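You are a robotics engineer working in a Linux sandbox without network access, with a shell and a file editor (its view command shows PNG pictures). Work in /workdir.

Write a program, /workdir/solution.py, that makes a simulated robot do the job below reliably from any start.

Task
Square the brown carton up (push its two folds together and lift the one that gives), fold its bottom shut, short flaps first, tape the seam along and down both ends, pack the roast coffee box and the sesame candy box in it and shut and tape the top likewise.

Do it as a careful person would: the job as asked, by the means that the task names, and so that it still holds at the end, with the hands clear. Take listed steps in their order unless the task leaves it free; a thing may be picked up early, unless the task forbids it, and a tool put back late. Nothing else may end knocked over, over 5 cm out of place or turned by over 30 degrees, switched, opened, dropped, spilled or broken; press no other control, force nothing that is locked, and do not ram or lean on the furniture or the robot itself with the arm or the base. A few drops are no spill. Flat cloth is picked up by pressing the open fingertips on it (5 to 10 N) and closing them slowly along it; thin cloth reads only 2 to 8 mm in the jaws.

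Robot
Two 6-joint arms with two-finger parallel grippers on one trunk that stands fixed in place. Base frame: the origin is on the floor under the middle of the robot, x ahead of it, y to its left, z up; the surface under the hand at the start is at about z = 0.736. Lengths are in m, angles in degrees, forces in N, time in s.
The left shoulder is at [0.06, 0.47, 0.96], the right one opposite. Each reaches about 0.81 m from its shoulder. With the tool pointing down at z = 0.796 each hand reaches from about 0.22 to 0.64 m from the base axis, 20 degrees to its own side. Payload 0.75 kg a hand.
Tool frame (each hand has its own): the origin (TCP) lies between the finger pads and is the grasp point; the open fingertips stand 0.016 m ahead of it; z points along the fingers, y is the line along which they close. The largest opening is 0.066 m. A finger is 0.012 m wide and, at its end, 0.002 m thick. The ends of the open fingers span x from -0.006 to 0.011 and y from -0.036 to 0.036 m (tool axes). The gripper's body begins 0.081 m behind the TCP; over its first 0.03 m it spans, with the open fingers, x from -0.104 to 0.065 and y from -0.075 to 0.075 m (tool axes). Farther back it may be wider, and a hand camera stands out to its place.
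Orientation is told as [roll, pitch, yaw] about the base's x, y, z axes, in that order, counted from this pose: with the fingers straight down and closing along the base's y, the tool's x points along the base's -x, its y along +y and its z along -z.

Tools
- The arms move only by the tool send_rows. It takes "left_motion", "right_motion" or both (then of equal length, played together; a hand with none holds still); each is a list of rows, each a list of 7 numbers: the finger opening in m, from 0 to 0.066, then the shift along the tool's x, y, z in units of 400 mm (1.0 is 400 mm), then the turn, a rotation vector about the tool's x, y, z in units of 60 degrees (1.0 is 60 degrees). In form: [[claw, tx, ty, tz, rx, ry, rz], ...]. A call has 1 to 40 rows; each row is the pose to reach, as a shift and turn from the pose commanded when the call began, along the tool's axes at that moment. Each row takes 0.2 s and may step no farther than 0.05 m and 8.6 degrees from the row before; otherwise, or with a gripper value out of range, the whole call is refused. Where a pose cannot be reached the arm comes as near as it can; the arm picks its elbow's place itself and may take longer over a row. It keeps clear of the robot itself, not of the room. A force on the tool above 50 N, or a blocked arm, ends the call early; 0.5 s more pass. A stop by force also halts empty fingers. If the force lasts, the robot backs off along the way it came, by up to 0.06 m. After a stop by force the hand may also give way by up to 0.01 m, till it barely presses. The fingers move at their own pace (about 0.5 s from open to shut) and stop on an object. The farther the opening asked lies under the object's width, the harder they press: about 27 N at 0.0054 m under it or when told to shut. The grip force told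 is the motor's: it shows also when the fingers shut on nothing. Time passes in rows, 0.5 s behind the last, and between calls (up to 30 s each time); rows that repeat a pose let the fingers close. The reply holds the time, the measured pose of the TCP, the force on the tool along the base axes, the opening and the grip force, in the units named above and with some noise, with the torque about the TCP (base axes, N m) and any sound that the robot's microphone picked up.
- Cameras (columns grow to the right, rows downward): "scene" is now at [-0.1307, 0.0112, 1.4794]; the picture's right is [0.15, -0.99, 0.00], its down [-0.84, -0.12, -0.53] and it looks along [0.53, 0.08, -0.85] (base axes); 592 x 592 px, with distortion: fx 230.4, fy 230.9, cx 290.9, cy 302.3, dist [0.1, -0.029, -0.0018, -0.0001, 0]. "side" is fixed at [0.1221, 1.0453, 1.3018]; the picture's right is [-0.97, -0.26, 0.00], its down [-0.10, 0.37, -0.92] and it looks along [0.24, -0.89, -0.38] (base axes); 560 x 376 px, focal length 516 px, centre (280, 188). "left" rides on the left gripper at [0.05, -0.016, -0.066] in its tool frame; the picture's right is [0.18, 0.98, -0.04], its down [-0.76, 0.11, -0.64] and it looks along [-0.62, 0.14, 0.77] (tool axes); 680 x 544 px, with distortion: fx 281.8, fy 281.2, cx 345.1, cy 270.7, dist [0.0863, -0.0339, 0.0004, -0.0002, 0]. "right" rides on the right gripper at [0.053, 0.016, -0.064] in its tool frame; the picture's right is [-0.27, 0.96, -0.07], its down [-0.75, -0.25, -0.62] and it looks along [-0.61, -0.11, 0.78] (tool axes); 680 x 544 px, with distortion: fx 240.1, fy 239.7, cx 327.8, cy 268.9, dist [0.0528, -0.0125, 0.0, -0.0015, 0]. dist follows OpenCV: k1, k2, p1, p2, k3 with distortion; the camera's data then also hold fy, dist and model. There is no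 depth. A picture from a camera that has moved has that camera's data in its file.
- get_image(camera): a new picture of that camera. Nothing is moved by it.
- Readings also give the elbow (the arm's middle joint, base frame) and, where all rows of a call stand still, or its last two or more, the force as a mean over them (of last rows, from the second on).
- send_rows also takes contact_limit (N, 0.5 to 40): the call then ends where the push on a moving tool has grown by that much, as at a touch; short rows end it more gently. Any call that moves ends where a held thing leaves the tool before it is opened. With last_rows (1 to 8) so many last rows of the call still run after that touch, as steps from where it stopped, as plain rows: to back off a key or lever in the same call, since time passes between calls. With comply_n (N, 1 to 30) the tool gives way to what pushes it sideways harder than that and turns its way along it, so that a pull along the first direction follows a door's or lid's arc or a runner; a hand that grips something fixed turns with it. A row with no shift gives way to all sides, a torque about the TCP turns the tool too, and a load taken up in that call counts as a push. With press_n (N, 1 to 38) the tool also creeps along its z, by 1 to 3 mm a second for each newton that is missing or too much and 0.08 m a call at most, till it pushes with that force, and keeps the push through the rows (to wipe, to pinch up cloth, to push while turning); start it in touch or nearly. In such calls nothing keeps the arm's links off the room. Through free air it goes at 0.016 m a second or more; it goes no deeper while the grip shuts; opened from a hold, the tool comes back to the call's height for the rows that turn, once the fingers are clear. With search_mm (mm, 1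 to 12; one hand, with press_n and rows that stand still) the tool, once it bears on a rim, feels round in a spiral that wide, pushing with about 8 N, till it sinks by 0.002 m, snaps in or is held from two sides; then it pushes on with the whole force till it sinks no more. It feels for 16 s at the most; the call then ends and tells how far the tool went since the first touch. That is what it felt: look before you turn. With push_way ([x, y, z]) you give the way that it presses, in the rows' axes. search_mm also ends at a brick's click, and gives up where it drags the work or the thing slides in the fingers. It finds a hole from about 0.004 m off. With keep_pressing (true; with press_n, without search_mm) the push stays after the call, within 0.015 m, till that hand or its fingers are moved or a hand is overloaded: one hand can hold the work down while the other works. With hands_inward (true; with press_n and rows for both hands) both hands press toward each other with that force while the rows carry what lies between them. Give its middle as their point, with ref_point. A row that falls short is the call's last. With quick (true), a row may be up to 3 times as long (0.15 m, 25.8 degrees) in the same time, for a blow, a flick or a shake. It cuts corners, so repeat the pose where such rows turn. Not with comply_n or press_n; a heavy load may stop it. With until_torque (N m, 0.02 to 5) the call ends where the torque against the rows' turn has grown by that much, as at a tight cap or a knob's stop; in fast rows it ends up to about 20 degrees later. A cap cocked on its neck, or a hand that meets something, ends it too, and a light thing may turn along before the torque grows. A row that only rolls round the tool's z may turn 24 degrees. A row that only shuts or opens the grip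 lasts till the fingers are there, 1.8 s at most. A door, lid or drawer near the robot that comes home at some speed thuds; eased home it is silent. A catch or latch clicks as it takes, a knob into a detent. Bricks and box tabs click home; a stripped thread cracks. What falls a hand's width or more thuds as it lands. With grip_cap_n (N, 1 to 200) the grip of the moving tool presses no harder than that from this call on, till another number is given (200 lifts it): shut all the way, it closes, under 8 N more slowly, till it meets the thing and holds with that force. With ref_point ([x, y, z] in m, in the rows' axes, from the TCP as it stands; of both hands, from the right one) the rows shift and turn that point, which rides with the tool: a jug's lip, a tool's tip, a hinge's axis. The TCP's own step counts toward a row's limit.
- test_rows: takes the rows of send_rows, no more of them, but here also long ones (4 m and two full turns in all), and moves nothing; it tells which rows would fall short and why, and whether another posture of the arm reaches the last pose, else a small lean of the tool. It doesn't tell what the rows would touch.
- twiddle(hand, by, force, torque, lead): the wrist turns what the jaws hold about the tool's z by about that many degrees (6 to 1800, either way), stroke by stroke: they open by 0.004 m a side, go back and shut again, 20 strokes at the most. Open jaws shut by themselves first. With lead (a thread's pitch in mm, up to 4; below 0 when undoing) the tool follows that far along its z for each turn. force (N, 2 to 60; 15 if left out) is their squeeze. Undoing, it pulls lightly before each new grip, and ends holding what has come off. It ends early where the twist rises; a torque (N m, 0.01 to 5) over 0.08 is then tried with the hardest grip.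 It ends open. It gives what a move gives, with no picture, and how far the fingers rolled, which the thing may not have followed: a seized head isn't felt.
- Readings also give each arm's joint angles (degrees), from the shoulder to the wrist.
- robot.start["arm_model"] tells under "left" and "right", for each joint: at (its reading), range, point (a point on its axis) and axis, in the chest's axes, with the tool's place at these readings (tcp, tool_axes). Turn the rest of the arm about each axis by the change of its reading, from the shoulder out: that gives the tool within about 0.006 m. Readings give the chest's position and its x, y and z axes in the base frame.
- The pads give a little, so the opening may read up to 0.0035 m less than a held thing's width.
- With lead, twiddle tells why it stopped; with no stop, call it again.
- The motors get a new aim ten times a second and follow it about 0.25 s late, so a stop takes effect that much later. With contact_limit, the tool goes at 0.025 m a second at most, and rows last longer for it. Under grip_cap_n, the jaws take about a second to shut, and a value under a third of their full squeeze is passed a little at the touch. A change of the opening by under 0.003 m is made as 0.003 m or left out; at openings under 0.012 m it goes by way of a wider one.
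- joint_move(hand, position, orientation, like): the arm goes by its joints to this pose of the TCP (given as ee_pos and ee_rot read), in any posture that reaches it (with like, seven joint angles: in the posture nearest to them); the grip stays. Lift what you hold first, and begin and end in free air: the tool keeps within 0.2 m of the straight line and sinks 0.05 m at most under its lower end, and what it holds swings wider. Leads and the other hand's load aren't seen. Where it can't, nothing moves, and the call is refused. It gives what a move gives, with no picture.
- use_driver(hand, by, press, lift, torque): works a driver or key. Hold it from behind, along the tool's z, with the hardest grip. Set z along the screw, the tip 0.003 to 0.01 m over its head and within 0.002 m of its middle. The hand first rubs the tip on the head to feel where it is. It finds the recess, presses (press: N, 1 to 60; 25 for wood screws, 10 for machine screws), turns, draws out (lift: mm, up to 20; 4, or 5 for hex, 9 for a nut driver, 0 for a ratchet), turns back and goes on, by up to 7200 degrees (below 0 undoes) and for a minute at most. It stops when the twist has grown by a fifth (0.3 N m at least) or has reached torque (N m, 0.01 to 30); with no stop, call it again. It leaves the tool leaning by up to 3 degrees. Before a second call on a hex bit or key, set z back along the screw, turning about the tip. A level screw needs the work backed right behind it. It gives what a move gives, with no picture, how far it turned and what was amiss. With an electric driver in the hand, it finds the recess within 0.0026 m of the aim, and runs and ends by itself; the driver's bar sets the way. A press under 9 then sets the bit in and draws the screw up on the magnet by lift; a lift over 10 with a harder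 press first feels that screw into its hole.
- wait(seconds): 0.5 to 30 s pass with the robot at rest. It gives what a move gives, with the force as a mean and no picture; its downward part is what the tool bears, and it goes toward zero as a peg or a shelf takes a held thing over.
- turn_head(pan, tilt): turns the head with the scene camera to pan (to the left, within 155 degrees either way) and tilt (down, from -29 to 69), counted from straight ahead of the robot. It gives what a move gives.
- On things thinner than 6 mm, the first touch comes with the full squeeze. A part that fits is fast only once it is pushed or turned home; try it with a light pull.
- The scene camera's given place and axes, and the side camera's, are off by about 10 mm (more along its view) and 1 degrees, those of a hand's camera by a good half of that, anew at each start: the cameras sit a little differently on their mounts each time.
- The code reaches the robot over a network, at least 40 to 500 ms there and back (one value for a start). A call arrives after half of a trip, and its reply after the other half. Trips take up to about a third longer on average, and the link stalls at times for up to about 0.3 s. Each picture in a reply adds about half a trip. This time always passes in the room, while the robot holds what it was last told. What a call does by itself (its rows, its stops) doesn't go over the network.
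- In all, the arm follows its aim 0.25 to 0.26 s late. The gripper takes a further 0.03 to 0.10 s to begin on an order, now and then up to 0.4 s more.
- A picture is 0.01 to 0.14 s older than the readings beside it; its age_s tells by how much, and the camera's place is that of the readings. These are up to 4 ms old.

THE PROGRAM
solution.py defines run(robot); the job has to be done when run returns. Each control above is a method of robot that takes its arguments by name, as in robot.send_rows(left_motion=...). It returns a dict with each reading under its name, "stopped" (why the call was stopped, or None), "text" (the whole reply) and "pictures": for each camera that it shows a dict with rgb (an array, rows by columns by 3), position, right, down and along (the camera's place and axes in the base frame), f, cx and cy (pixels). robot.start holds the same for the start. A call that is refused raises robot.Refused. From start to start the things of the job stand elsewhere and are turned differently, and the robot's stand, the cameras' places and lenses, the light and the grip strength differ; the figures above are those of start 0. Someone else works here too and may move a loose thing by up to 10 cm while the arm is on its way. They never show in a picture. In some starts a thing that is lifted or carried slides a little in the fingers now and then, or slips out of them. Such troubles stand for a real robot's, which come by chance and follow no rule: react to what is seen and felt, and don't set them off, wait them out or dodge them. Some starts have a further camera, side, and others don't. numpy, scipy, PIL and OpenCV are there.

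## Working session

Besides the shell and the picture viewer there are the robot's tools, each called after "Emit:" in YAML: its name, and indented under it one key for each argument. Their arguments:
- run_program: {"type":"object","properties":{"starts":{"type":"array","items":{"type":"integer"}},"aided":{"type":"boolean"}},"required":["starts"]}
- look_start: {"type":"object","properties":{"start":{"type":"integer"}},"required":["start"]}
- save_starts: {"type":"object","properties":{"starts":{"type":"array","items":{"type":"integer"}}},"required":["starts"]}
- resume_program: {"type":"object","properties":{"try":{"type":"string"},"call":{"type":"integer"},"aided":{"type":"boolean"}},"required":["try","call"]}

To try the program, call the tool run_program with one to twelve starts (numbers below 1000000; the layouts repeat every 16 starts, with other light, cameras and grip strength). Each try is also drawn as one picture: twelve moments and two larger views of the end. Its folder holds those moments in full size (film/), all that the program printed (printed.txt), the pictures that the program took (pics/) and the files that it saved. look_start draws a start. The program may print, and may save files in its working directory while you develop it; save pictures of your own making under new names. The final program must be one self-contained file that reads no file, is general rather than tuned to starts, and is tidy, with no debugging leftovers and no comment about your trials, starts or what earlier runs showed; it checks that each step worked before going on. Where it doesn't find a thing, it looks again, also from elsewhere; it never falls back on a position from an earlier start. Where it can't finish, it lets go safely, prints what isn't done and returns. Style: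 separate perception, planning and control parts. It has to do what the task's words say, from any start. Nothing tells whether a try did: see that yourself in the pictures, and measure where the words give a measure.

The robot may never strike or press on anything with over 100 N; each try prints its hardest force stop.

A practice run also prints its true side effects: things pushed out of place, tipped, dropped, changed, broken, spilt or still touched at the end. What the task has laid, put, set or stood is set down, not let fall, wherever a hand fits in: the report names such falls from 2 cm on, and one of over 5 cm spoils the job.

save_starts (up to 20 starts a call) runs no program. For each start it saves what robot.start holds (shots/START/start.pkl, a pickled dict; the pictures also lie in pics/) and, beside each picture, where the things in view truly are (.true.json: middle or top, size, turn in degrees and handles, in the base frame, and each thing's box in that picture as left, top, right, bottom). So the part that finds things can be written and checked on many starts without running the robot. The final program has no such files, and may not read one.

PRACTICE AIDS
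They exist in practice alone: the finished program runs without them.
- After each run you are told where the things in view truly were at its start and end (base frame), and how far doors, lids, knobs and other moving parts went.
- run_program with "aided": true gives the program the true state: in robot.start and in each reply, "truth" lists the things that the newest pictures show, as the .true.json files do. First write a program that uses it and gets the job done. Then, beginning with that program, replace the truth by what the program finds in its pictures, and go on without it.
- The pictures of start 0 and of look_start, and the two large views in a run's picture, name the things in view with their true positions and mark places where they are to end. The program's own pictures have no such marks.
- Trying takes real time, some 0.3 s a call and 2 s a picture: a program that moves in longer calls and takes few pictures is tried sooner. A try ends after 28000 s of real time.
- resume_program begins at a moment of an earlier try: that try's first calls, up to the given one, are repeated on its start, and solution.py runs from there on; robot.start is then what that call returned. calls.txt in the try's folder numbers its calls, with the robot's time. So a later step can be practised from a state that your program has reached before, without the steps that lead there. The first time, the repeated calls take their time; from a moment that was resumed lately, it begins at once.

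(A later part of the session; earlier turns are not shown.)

```bash
cd /workdir && ls && ls src dev && cat src/a_geometry.py
```

```text
dev
pics
runs
shots
solution.py
src
start0
view
dev:
__pycache__
ba.py
cal1.pkl
cal13.pkl
calstudy.py
cam.py
coll.py
ctl.py
dry.py
fitmodel.py
fitmodel2.py
fitsag.py
handview.py
kin.py
lib.py
mkcal.py
mont.py
roller.py
steps.py
stiff.py
t_spot.py

src:
__pycache__
a_geometry.py
b_shapes.py
c_vision.py
from dataclasses import dataclass

import cv2
import numpy as np
from scipy.ndimage import gaussian_filter1d, map_coordinates
from scipy.optimize import least_squares
from scipy.spatial.transform import Rotation

# ----------------------------------------------------------------------------
# Geometry: poses are 4x4 matrices, lengths in metres, angles in degrees
# ----------------------------------------------------------------------------

X, Y, Z = np.eye(3)
HANDS = ("left", "right")
TOOL_DOWN = np.diag([-1.0, 1.0, -1.0])


def sin(angle):
    return np.sin(np.radians(angle))


def cos(angle):
    return np.cos(np.radians(angle))


def atan2(y, x):
    return np.degrees(np.arctan2(y, x))


def acos(value):
    return np.degrees(np.arccos(np.clip(value, -1.0, 1.0)))


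def wrap(angle, period=360.0):
    return (angle + period / 2) % period - period / 2


def norm(vector):
    return np.linalg.norm(vector, axis=-1)


def unit(vector):
    vector = np.asarray(vector, float)
    return vector / np.maximum(norm(vector)[..., None], 1e-12)


def pose(position=(0, 0, 0), axes=np.eye(3)):
    matrix = np.eye(4)
    matrix[:3, :3] = axes
    matrix[:3, 3] = position
    return matrix


def shift(x=0.0, y=0.0, z=0.0):
    return pose((x, y, z))


def turn_x(angle):
    c, s = cos(angle), sin(angle)
    return np.array([[1, 0, 0, 0], [0, c, -s, 0], [0, s, c, 0], [0, 0, 0, 1.0]])


def turn_y(angle):
    c, s = cos(angle), sin(angle)
    return np.array([[c, 0, s, 0], [0, 1, 0, 0], [-s, 0, c, 0], [0, 0, 0, 1.0]])


def turn_z(angle):
    c, s = cos(angle), sin(angle)
    return np.array([[c, -s, 0, 0], [s, c, 0, 0], [0, 0, 1, 0], [0, 0, 0, 1.0]])


def twist(values):
    """The pose of a shift (first three values) and a rotation vector (last three)."""
    return pose(values[:3], cv2.Rodrigues(np.radians(np.asarray(values[3:6], float)))[0])


def inverse(matrix):
    axes = matrix[:3, :3].T
    return pose(-axes @ matrix[:3, 3], axes)


def apply(matrix, points):
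    return np.asarray(points, float) @ matrix[:3, :3].T + matrix[:3, 3]


def frame(position, z, x=None, y=None):
    """The pose with this z axis whose x (or y) axis is nearest to the given one."""
    z = unit(z)
    if x is None:
        x = unit(np.cross(y, z))
    y = unit(np.cross(z, x))
    return pose(position, np.c_[np.cross(y, z), y, z])


def rotation_between(a, b):
    """The rotation vector, in world axes, that turns pose a into pose b."""
    return Rotation.from_matrix(b[:3, :3] @ a[:3, :3].T).as_rotvec(degrees=True)


def blend(a, b, share):
    axes = twist(np.r_[0, 0, 0, rotation_between(a, b) * share])[:3, :3] @ a[:3, :3]
    return pose(a[:3, 3] + share * (b[:3, 3] - a[:3, 3]), axes)


def heading(matrix):
    return atan2(matrix[1, 0], matrix[0, 0])


def read_pose(position, angles):
    return pose(position, Rotation.from_euler("xyz", angles, degrees=True).as_matrix() @ TOOL_DOWN)


def told_angles(matrix):
    return Rotation.from_matrix(matrix[:3, :3] @ TOOL_DOWN).as_euler("xyz", degrees=True)


class Failure(Exception):
    """A step of the job could not be done."""


# ----------------------------------------------------------------------------
# Arm model
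# ----------------------------------------------------------------------------

class Kinematics:
    """Six-joint arm with a spherical wrist, with the link lengths that the robot tells."""

    FLANGE = pose(axes=[[0, 0, 1], [0, 1, 0], [-1, 0, 0]])

    def __init__(self, model, chest):
        points = np.array(model["point"])
        self.sign = np.sign(model["axis"][0][2])
        self.shoulder = points[1] + np.round(chest, 3)
        self.limits = np.delete(np.array(model["range"]), 2, axis=0)
        upper = points[3] - points[1]
        self.upper = norm(upper)
        self.crank = atan2(upper @ np.cross(model["axis"][1], Z), upper[2]) - model["at"][1]
        self.fore = norm(points[5] - points[3])
        self.hand = norm(model["tcp"] - points[5])

    def links(self, q):
        """Frames at the shoulder, the elbow, the wrist (before and after its bend) and the tool."""
        shoulder = pose(self.shoulder) @ turn_z(self.sign * q[0]) @ turn_y(q[1] + self.crank - 90)
        elbow = shoulder @ shift(self.upper) @ turn_y(q[2] - self.crank)
        wrist = elbow @ shift(self.fore) @ turn_x(self.sign * q[3])
        bent = wrist @ turn_y(q[4])
        return shoulder, elbow, wrist, bent, bent @ shift(self.hand) @ turn_x(self.sign * q[5]) @ self.FLANGE

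    def tool(self, q):
        return self.links(q)[4]

    def solve(self, tool, near=None):
        """Joint angles within their ranges for a tool pose, or None."""
        wrist = tool[:3, 3] - tool[:3, 2] * self.hand - self.shoulder
        span = norm(wrist)
        if span > self.upper + self.fore - 0.002:
            return None
        waist = atan2(wrist[1], wrist[0])
        lift = acos((self.upper ** 2 + span ** 2 - self.fore ** 2) / (2 * self.upper * span))
        knee = acos((self.upper ** 2 + self.fore ** 2 - span ** 2) / (2 * self.upper * self.fore))
        shoulder = 90 - atan2(wrist[2], norm(wrist[:2])) - lift - self.crank
        elbow = 180 - knee + self.crank
        m = (turn_z(waist) @ turn_y(shoulder + elbow - 90)).T @ tool @ self.FLANGE.T
        roll, bend, spin = atan2(m[1, 0], -m[2, 0]), acos(m[0, 0]), atan2(m[0, 1], m[0, 2])
        options = [np.array([self.sign * waist, shoulder, elbow, wrap(self.sign * (roll + flip)),
                             bend * cos(flip), wrap(self.sign * (spin + flip))]) for flip in (0, 180)]
        if near is not None:
            q = min(options, key=lambda option: np.abs(wrap(option - near)).sum())
        else:
            q = options[0 if abs(roll) < 125 else 1]
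        return q if np.all((q > self.limits[:, 0] + 1) & (q < self.limits[:, 1] - 1)) else None

    def joint_axes(self, links):
        shoulder, elbow, wrist, bent, _ = links
        axes = np.array([self.sign * Z, shoulder[:3, 1], shoulder[:3, 1],
                         self.sign * elbow[:3, 0], wrist[:3, 1], self.sign * bent[:3, 0]])
        return axes, np.array([link[:3, 3] for link in (shoulder, shoulder, elbow, wrist, wrist, wrist)])

    def jacobian(self, q):
        links = self.links(q)
        axes, origins = self.joint_axes(links)
        return np.c_[np.cross(axes, links[4][:3, 3] - origins), axes].T

    def weight_torques(self, q):
        links = self.links(q)
        axes, origins = self.joint_axes(links)
        torques = np.zeros(6)
        for joints, mass, middle in ((2, 0.79, apply(links[0], (0.227, 0, 0))),
                                     (3, 0.73, apply(links[1], (0.187, 0, 0))),
                                     (6, 0.72, apply(links[4], (-0.008, 0, -0.1)))):
            lever = np.cross(middle - origins[:joints], -9.81 * mass * Z)
            torques[:joints] += (lever * axes[:joints]).sum(axis=1)
        return torques
```

```bash
cd /workdir && cat src/b_shapes.py src/c_vision.py
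```

```text
# ----------------------------------------------------------------------------
# Shapes: a thing is a list of convex solids, each given by its vertices
# ----------------------------------------------------------------------------

LENGTH, WIDTH, CARD = 0.22, 0.15, 0.004
LONG_HINGE, SHORT_HINGE, FLAP = 0.0505, 0.0465, 0.077
HALF_TUBE = LONG_HINGE + FLAP
HALF_SHUT = LONG_HINGE + CARD / 2
END = LENGTH / 2 + CARD
SIDE = WIDTH / 2 + CARD

BOX_SIZES = {"sesame candy box": (0.111, 0.050, 0.040), "roast coffee box": (0.121, 0.052, 0.060)}

ROLLER, ROLLER_RADIUS = np.array([0.1405, -0.051, 0.029]), 0.0122
ROLL, ROLL_RADIUS = np.array([0.039, 0.010, 0.029]), 0.055
TAPE_WIDTH = 0.048

DECK_EDGE, DECK_TOP = 0.18, 0.833
BENCH_HEIGHT = 0.74


def cuboid(low, high):
    return np.array([(x, y, z) for x in (low[0], high[0]) for y in (low[1], high[1]) for z in (low[2], high[2])])


def cylinder(middle, radius, height, sides=24):
    angles = np.arange(sides) * 360 / sides
    ring = np.c_[radius * cos(angles), radius * sin(angles), np.zeros(sides)] + middle
    return np.r_[ring - Z * height / 2, ring + Z * height / 2]


def placed(values):
    """The pose of (x, y, z, heading)."""
    return shift(*values[:3]) @ turn_z(values[3])


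def carton_shape(middle, corner=90.0, upper=(0, 0, 0, 0), lower=(0, 0, 0, 0)):
    """Walls and flaps round the tube's middle; flap angles go near, far, right, left and count inward."""
    across = WIDTH / 2 * np.array([cos(corner), sin(corner), 0])
    walls = ((-LENGTH / 2 * X, corner - 90, WIDTH / 2, SHORT_HINGE), (LENGTH / 2 * X, corner + 90, WIDTH / 2, SHORT_HINGE),
             (-across, 90, LENGTH / 2, LONG_HINGE), (across, -90, LENGTH / 2, LONG_HINGE))
    solids = []
    for (centre, inward, half, hinge), up, down in zip(walls, upper, lower):
        wall = middle @ shift(*centre) @ turn_z(inward) @ shift(-CARD / 2)
        solids.append(apply(wall, cuboid((-CARD / 2, -half, -hinge), (CARD / 2, half, hinge))))
        for way, angle in ((1, up), (-1, down)):
            flap = cuboid((-CARD / 2, 0.002 - half, 0), (CARD / 2, half - 0.002, way * FLAP))
            solids.append(apply(wall @ shift(z=way * hinge) @ turn_y(way * angle), flap))
    return solids


def lying_middle(base, corner):
    """The tube's middle when it lies on a long wall; base is on the bench under that wall's centre."""
    return base @ shift(WIDTH / 2 * cos(corner), 0, CARD + WIDTH / 2 * sin(corner)) @ turn_x(90)


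def flat_top(along):
    """Height of the flat carton's upper face."""
    return 2 * CARD + np.minimum(along + LENGTH / 2, WIDTH) * sin(2)


def flat_shape(base):
    """The upper face of the flat carton."""
    left, crease, right = -LENGTH / 2, WIDTH - LENGTH / 2, WIDTH + LENGTH / 2
    plates = ((left, crease, LONG_HINGE), (crease, right, LONG_HINGE),
              (left + 0.003, crease, SHORT_HINGE + FLAP), (crease, right - 0.003, HALF_TUBE))
    return [apply(base, [(x, y, flat_top(x)) for x in (a, b) for y in (-half, half)]) for a, b, half in plates]


def box_shape(base, size):
    return [apply(base, cuboid((-size[0] / 2, -size[1] / 2, 0), (size[0] / 2, size[1] / 2, size[2])))]


def gun_shape(base):
    """The coloured parts of the tape gun, which lies on its side: handle, roll and taped roller."""
    return [apply(base, part) for part in (cuboid((-0.153, -0.028, 0.012), (-0.015, -0.007, 0.046)),
                                           cylinder(ROLL, ROLL_RADIUS, TAPE_WIDTH),
                                           cylinder(ROLLER, ROLLER_RADIUS, TAPE_WIDTH, 10))]


def arm_spheres(links, gap):
    """Spheres (x, y, z, radius) that enclose an arm; the hand's come first."""
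    shoulder, elbow, wrist, _, tool = links
    hand = [(0.002, side * (gap / 2 + out), z, radius) for side in (-1, 1)
            for out, z, radius in ((0.001, 0.010, 0.007), (0.005, -0.005, 0.013), (0.011, -0.025, 0.022), (0.016, -0.05, 0.029))]
    hand += [(0, y, -0.085, 0.03) for y in (-0.055, -0.02, 0.02, 0.055)]
    hand += [(0.055, 0, -0.078, 0.03), (-0.084, 0, -0.113, 0.038), (-0.01, 0, -0.125, 0.038), (0, 0, -0.165, 0.04)]
    hand = np.array(hand)
    spheres = [np.c_[apply(tool, hand[:, :3]), hand[:, 3]]]
    for start, end in ((wrist, elbow), (elbow, shoulder)):
        spheres.append(np.c_[np.linspace(start[:3, 3], end[:3, 3], 7, endpoint=False), np.full(7, 0.048)])
    return np.vstack(spheres)


# ----------------------------------------------------------------------------
# Perception: pictures, and fitting shapes to the warm-coloured things in them
# ----------------------------------------------------------------------------

def told_camera(picture):
    u, _, v = np.linalg.svd(np.c_[picture["right"], picture["down"], picture["along"]])
    return pose(picture["position"], u @ v)


def sample(image, pixels, outside=0.0):
    return map_coordinates(image, [pixels[..., 1], pixels[..., 0]], order=1, cval=outside, output=np.float32)


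class View:
    """An undistorted picture, with its colours balanced so that the bench is (1, 1, 1)."""

    def __init__(self, picture, camera, white=None):
        self.camera = camera
        self.focal = np.array([picture["f"], picture.get("fy", picture["f"])])
        self.centre = np.array([picture["cx"], picture["cy"]])
        lens = np.eye(3)
        lens[:2] = np.c_[np.diag(self.focal), self.centre]
        raw = cv2.undistort(np.asarray(picture["rgb"], np.float32), lens, np.array(picture.get("dist", np.zeros(5)), float))
        self.white = self.bench_colour(raw, white)
        self.rgb = raw / self.white.astype(np.float32)
        self.tint = self.rgb[..., 0] - self.rgb[..., 2]
        red, green, blue = cv2.split(cv2.GaussianBlur(self.rgb, (0, 0), 0.8) + 0.02)
        self.warmth = np.log(red / blue)
        self.hue = (red - green) / np.maximum(red - blue, 0.02)
        self.warm = (red - blue > 0.19) & (self.warmth > 0.22)
        self.hidden = ((red < 0.38) & ~self.warm).astype(np.uint8)

    def bench_colour(self, raw, white):
        """The bench is the least warm of the large bright areas; a known cast helps to pick it out."""
        x, y = np.mgrid[0.3:0.7:0.01, -0.55:0.4:0.01]
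        pixels = self.project(np.c_[x.ravel(), y.ravel(), np.full(x.size, BENCH_HEIGHT)])
        colours = np.stack([sample(raw[..., c], pixels) for c in range(3)], axis=1)
        colours = colours[colours.min(axis=1) > 30]
        if white is not None:
            colours = colours[np.ptp(np.log(colours / white), axis=1) < 0.12]
        if len(colours) < 20:
            return np.full(3, 170.0) if white is None else white
        colours = colours[colours.sum(axis=1) > 0.65 * np.percentile(colours.sum(axis=1), 85)]
        warmth = colours[:, 0] / colours[:, 2]
        return np.median(colours[warmth <= 1.12 * np.percentile(warmth, 15)], axis=0)

    def project(self, points, camera=None):
        local = apply(inverse(self.camera if camera is None else camera), points)
        return local[..., :2] / np.maximum(local[..., 2:], 0.01) * self.focal + self.centre

    def hull(self, solid):
        return cv2.convexHull(np.round(self.project(solid).clip(-3000, 3000) * 8).astype(np.int32))

    def silhouette(self, solids, grow=0):
        mask = np.zeros(self.tint.shape, np.uint8)
        for solid in solids:
            cv2.fillConvexPoly(mask, self.hull(solid), 1, shift=3)
        return cv2.dilate(mask, np.ones((2 * grow + 1,) * 2, np.uint8)) if grow else mask

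    def hide(self, spheres):
        """Marks where the robot's arms and its deck may stand in front of things."""
        behind_deck = self.camera[0, 3] < DECK_EDGE
        mask = self.silhouette([cuboid((0.1, -0.6, DECK_TOP), (DECK_EDGE + 0.012, 0.6, DECK_TOP))] * int(behind_deck))
        local = apply(inverse(self.camera), spheres[:, :3])
        for centre, point, radius in zip(self.project(spheres[:, :3]), local, spheres[:, 3]):
            if point[2] > 0.15:
                cv2.circle(mask, (int(centre[0]), int(centre[1])), int(radius * self.focal[0] / point[2] + 1), 1, -1)
        self.hidden |= mask & ~self.warm

    def votes(self, wanted=None):
        """+1 where a thing may be, -1 where it cannot, 0 where the view is blocked."""
        wanted = self.warm if wanted is None else wanted
        return np.where(wanted, 1.0, self.hidden - 1.0).astype(np.float32)

    def cover(self, votes, solids):
        """The votes that a shape collects, and its area."""
        mask = self.silhouette(solids)
        x, y, w, h = cv2.boundingRect(mask)
        mask = mask[y:y + h, x:x + w]
        return float((votes[y:y + h, x:x + w] * mask).sum()), max(int(mask.sum()), 1)

    def outline(self, solids):
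        """Points on the silhouette, as (vertex, vertex, share between them), and their outward normals."""
        first, second, share, normals, count = [], [], [], [], 0
        corners = [self.project(solid) for solid in solids]
        spacing = np.clip(np.ptp(np.vstack(corners), axis=0).max() / 45, 2, 8)
        for pixels in corners:
            ring = cv2.convexHull(pixels.astype(np.float32), returnPoints=False)[:, 0]
            for i, j in zip(ring, np.roll(ring, -1)):
                edge = pixels[j] - pixels[i]
                n = int(min(norm(edge), 1500) / spacing + 0.4)
                first += [count + i] * n
                second += [count + j] * n
                share += [(k + 0.5) / n for k in range(n)]
                normals += [unit((edge[1], -edge[0]))] * n
            count += len(pixels)
        marks, normals = np.c_[first, second, share], np.reshape(normals, (-1, 2))
        outside = self.project(marked_points(solids, marks)) + 2.5 * normals
        free = sample(self.silhouette(solids), outside, outside=1.0) < 0.1
        return marks[free], normals[free]

    def edges(self, solids, reach):
        """Looks across the silhouette for the step from warm to grey; also tells how much of it is in view."""
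        marks, normals = self.outline(solids)
        pixels = self.project(marked_points(solids, marks))
        steps = np.arange(-reach - 2, reach + 2.1, 0.5)
        line = pixels[:, None] + steps[:, None] * normals[:, None]
        sideways = (normals[:, ::-1] * (1, -1))[:, None]
        profile = sum(sample(self.tint, line + side * sideways) for side in (-1, 0, 1)) / 3
        fall = -gaussian_filter1d(profile, 1.6, axis=1, order=1, mode="nearest")
        best = np.argmax(fall * (np.abs(steps) <= reach) * np.exp(-0.7 * (steps / reach) ** 2), axis=1)
        rows = np.arange(len(best))
        before, peak, after = (fall[rows, np.clip(best + k, 0, len(steps) - 1)] for k in (-1, 0, 1))
        offset = steps[best] + 0.25 * ((after - before) / np.maximum(2 * peak - before - after, 1e-6)).clip(-2, 2)
        found = pixels + offset[:, None] * normals
        in_view = sample(self.hidden, pixels + 2.5 * normals, outside=1.0) < 0.3
        good = (peak > 0.014) & (np.abs(offset) < reach)
        for out in (2.0, 3.5):
            good &= sample(self.hidden, found + out * normals, outside=1.0) < 0.3
        return Edges(marks[good], normals[good], found[good], int((in_view | good).sum()))


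def marked_points(solids, marks):
    vertices = np.vstack(solids)
    share = marks[:, 2:]
    return vertices[marks[:, 0].astype(int)] * (1 - share) + vertices[marks[:, 1].astype(int)] * share


@dataclass
class Edges:
    marks: np.ndarray
    normals: np.ndarray
    pixels: np.ndarray
    in_view: int

    def misfit(self, view, solids, camera=None):
        return ((view.project(marked_points(solids, self.marks), camera) - self.pixels) * self.normals).sum(axis=1)


@dataclass
class Fit:
    values: np.ndarray
    support: float
    points: int

    @property
    def good(self):
        return self.support > 0.5 and self.points >= 12


def soften(misfit, scale):
    """Residuals whose squares grow only slowly for outliers."""
    return np.sign(misfit) * np.sqrt(np.log1p((misfit / scale) ** 2))


def settle(view, shape, guess, steps, votes=None):
    """Coarse search for the values with which a shape covers most of the wanted colour."""
    votes = view.votes() if votes is None else votes
    values, steps = np.array(guess, float), np.array(steps, float)
    best = view.cover(votes, shape(values))[0]
    random = np.random.default_rng(0)
    for scale in (1, 0.5, 0.25, 0.12):
        moves = np.r_[np.diag(steps)[steps > 0], 0.7 * steps * random.normal(size=(4, len(steps)))] * scale
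        for _ in range(4):
            before = best
            for move in np.r_[moves, -moves]:
                score = view.cover(votes, shape(values + move))[0]
                if score > best:
                    best, values = score, values + move
            if best == before:
                break
    return values


def fit(views, shape, guess, spread, reach=6.0, prior=None):
    """Fits a shape's silhouette to the edges in some views; values with no spread stay fixed."""
    values, spread = np.array(guess, float), np.array(spread, float)
    prior = values if prior is None else np.array(prior, float)
    basis = np.diag(spread)[spread > 0]
    state = (values - prior)[spread > 0] / spread[spread > 0]
    for span in (reach, 0.7 * reach, 3.0, 2.0):
        edges = [view.edges(shape(values), span) for view in views]

        def misfits(state):
            solids = shape(prior + state @ basis)
            return np.concatenate([edge.misfit(view, solids) for view, edge in zip(views, edges)])

        state = least_squares(lambda s: np.r_[soften(misfits(s), span / 3), s], state, max_nfev=12).x
        values = prior + state @ basis
    near = int((np.abs(misfits(state)) < 1.3).sum())
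    return Fit(values, near / max(sum(edge.in_view for edge in edges), 1), near)


class Plan:
    """A view of the bench from straight above."""

    CELL = 0.005
    GRID = np.mgrid[0.1:0.9:CELL, -0.85:0.7:CELL]

    def __init__(self, view, height):
        self.pixels = view.project(np.dstack([*self.GRID, np.full(self.GRID[0].shape, height)]))

    def of(self, image):
        return sample(image.astype(np.float32), self.pixels)

    @classmethod
    def at(cls, image, points):
        cells = (np.asarray(points)[..., :2] - cls.GRID[:, 0, 0]) / cls.CELL
        return sample(image, np.atleast_2d(cells[..., ::-1]))

    def match(self, layers, headings):
        """The (x, y, heading) at which templates, given as functions of local x and y, score best."""
        dx, dy = np.mgrid[-50:51, -50:51] * self.CELL
        images = [(self.of(image), template) for image, template in layers]
        best = (-np.inf, None)
        for angle in headings:
            x, y = dx * cos(angle) + dy * sin(angle), dy * cos(angle) - dx * sin(angle)
            score = sum(cv2.filter2D(image, -1, template(x, y).astype(np.float32), borderType=cv2.BORDER_CONSTANT)
                        for image, template in images)
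            score[self.GRID[0] > 0.74] = -np.inf
            cell = np.unravel_index(np.argmax(score), score.shape)
            if score[cell] > best[0]:
                best = (score[cell], (self.GRID[0][cell], self.GRID[1][cell], angle))
        return best[1]


def framed_rectangle(length, width, rim):
    """A template that wants its inside filled and its rim empty."""
    def template(x, y):
        out = np.maximum(np.abs(x) - length / 2, np.abs(y) - width / 2)
        return np.where(out < 0, 1.0, np.where(out < rim, -0.5, 0.0))
    return template


def card_pixels(view):
    return view.warm & (view.warmth < 1.15) & (view.hue > 0.3) & (view.hue < 0.7)


def spot_flat_carton(view, bench):
    """Both readings of the flat carton's place, as (x, y, z, heading) of its base."""
    template = framed_rectangle(LENGTH + WIDTH, 2 * HALF_TUBE, 0.03)
    x, y, angle = Plan(view, bench + 0.01).match([(view.votes(card_pixels(view)), template)], range(-180, 0, 4))
    return [np.r_[x - WIDTH / 2 * cos(a), y - WIDTH / 2 * sin(a), bench, a] for a in (angle, angle + 180)]


def slot_darkness(view, base):
    """How clearly the slots between short and long flaps show where this reading puts them."""
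    x, y = np.meshgrid(WIDTH - LENGTH / 2 + np.arange(-0.016, 0.0161, 0.001), np.r_[-0.115:-0.06:0.004, 0.06:0.115:0.004])
    pixels = view.project(apply(base, np.dstack([x, y, flat_top(x)])))
    red = sample(view.rgb[..., 0], pixels)
    rows = (sample(view.warm.astype(np.uint8), pixels)[:, [0, -1]] > 0.5).all(axis=1)
    return (np.median(red, axis=1) - red.min(axis=1))[rows].mean() if rows.sum() > 5 else 0.0


def spot_gun(view, bench):
    vivid = view.warm & (view.warmth > 1.1)
    red, orange = vivid & (view.hue > 0.68), vivid & (view.hue < 0.62)

    def radius(x, y):
        return np.hypot(x - ROLL[0], y - ROLL[1])

    def handle(x, y):
        return (np.abs(x + 0.088) < 0.065) & (np.abs(y + 0.0175) < 0.012)

    layers = [(view.votes(red), lambda x, y: (radius(x, y) < 0.033) | handle(x, y)),
              (view.votes(orange), lambda x, y: np.abs(radius(x, y) - 0.048) < 0.007)]
    x, y, angle = Plan(view, bench + 0.05).match(layers, range(-180, 180, 8))
    return np.r_[x, y, bench, angle]


def box_colour(view, name):
    """How strongly each pixel shows the box's own colour: yellow for the candy, red for the coffee."""
    excess = view.tint * (2 * view.hue - 1)
    return np.clip((-excess if "candy" in name else excess) / 0.2, 0, 1) * (view.warm & (view.warmth > 0.5))


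def spot_box(view, bench, name, others):
    size = BOX_SIZES[name]
    colour = box_colour(view, name) * (1 - view.silhouette(others, 3))
    plan = Plan(view, bench + size[2] / 2)
    x, y, angle = plan.match([(colour - 0.1, framed_rectangle(size[0] + 0.02, size[1] + 0.03, 0.04))], range(0, 180, 15))
    return np.r_[x, y, bench, angle, size]
```

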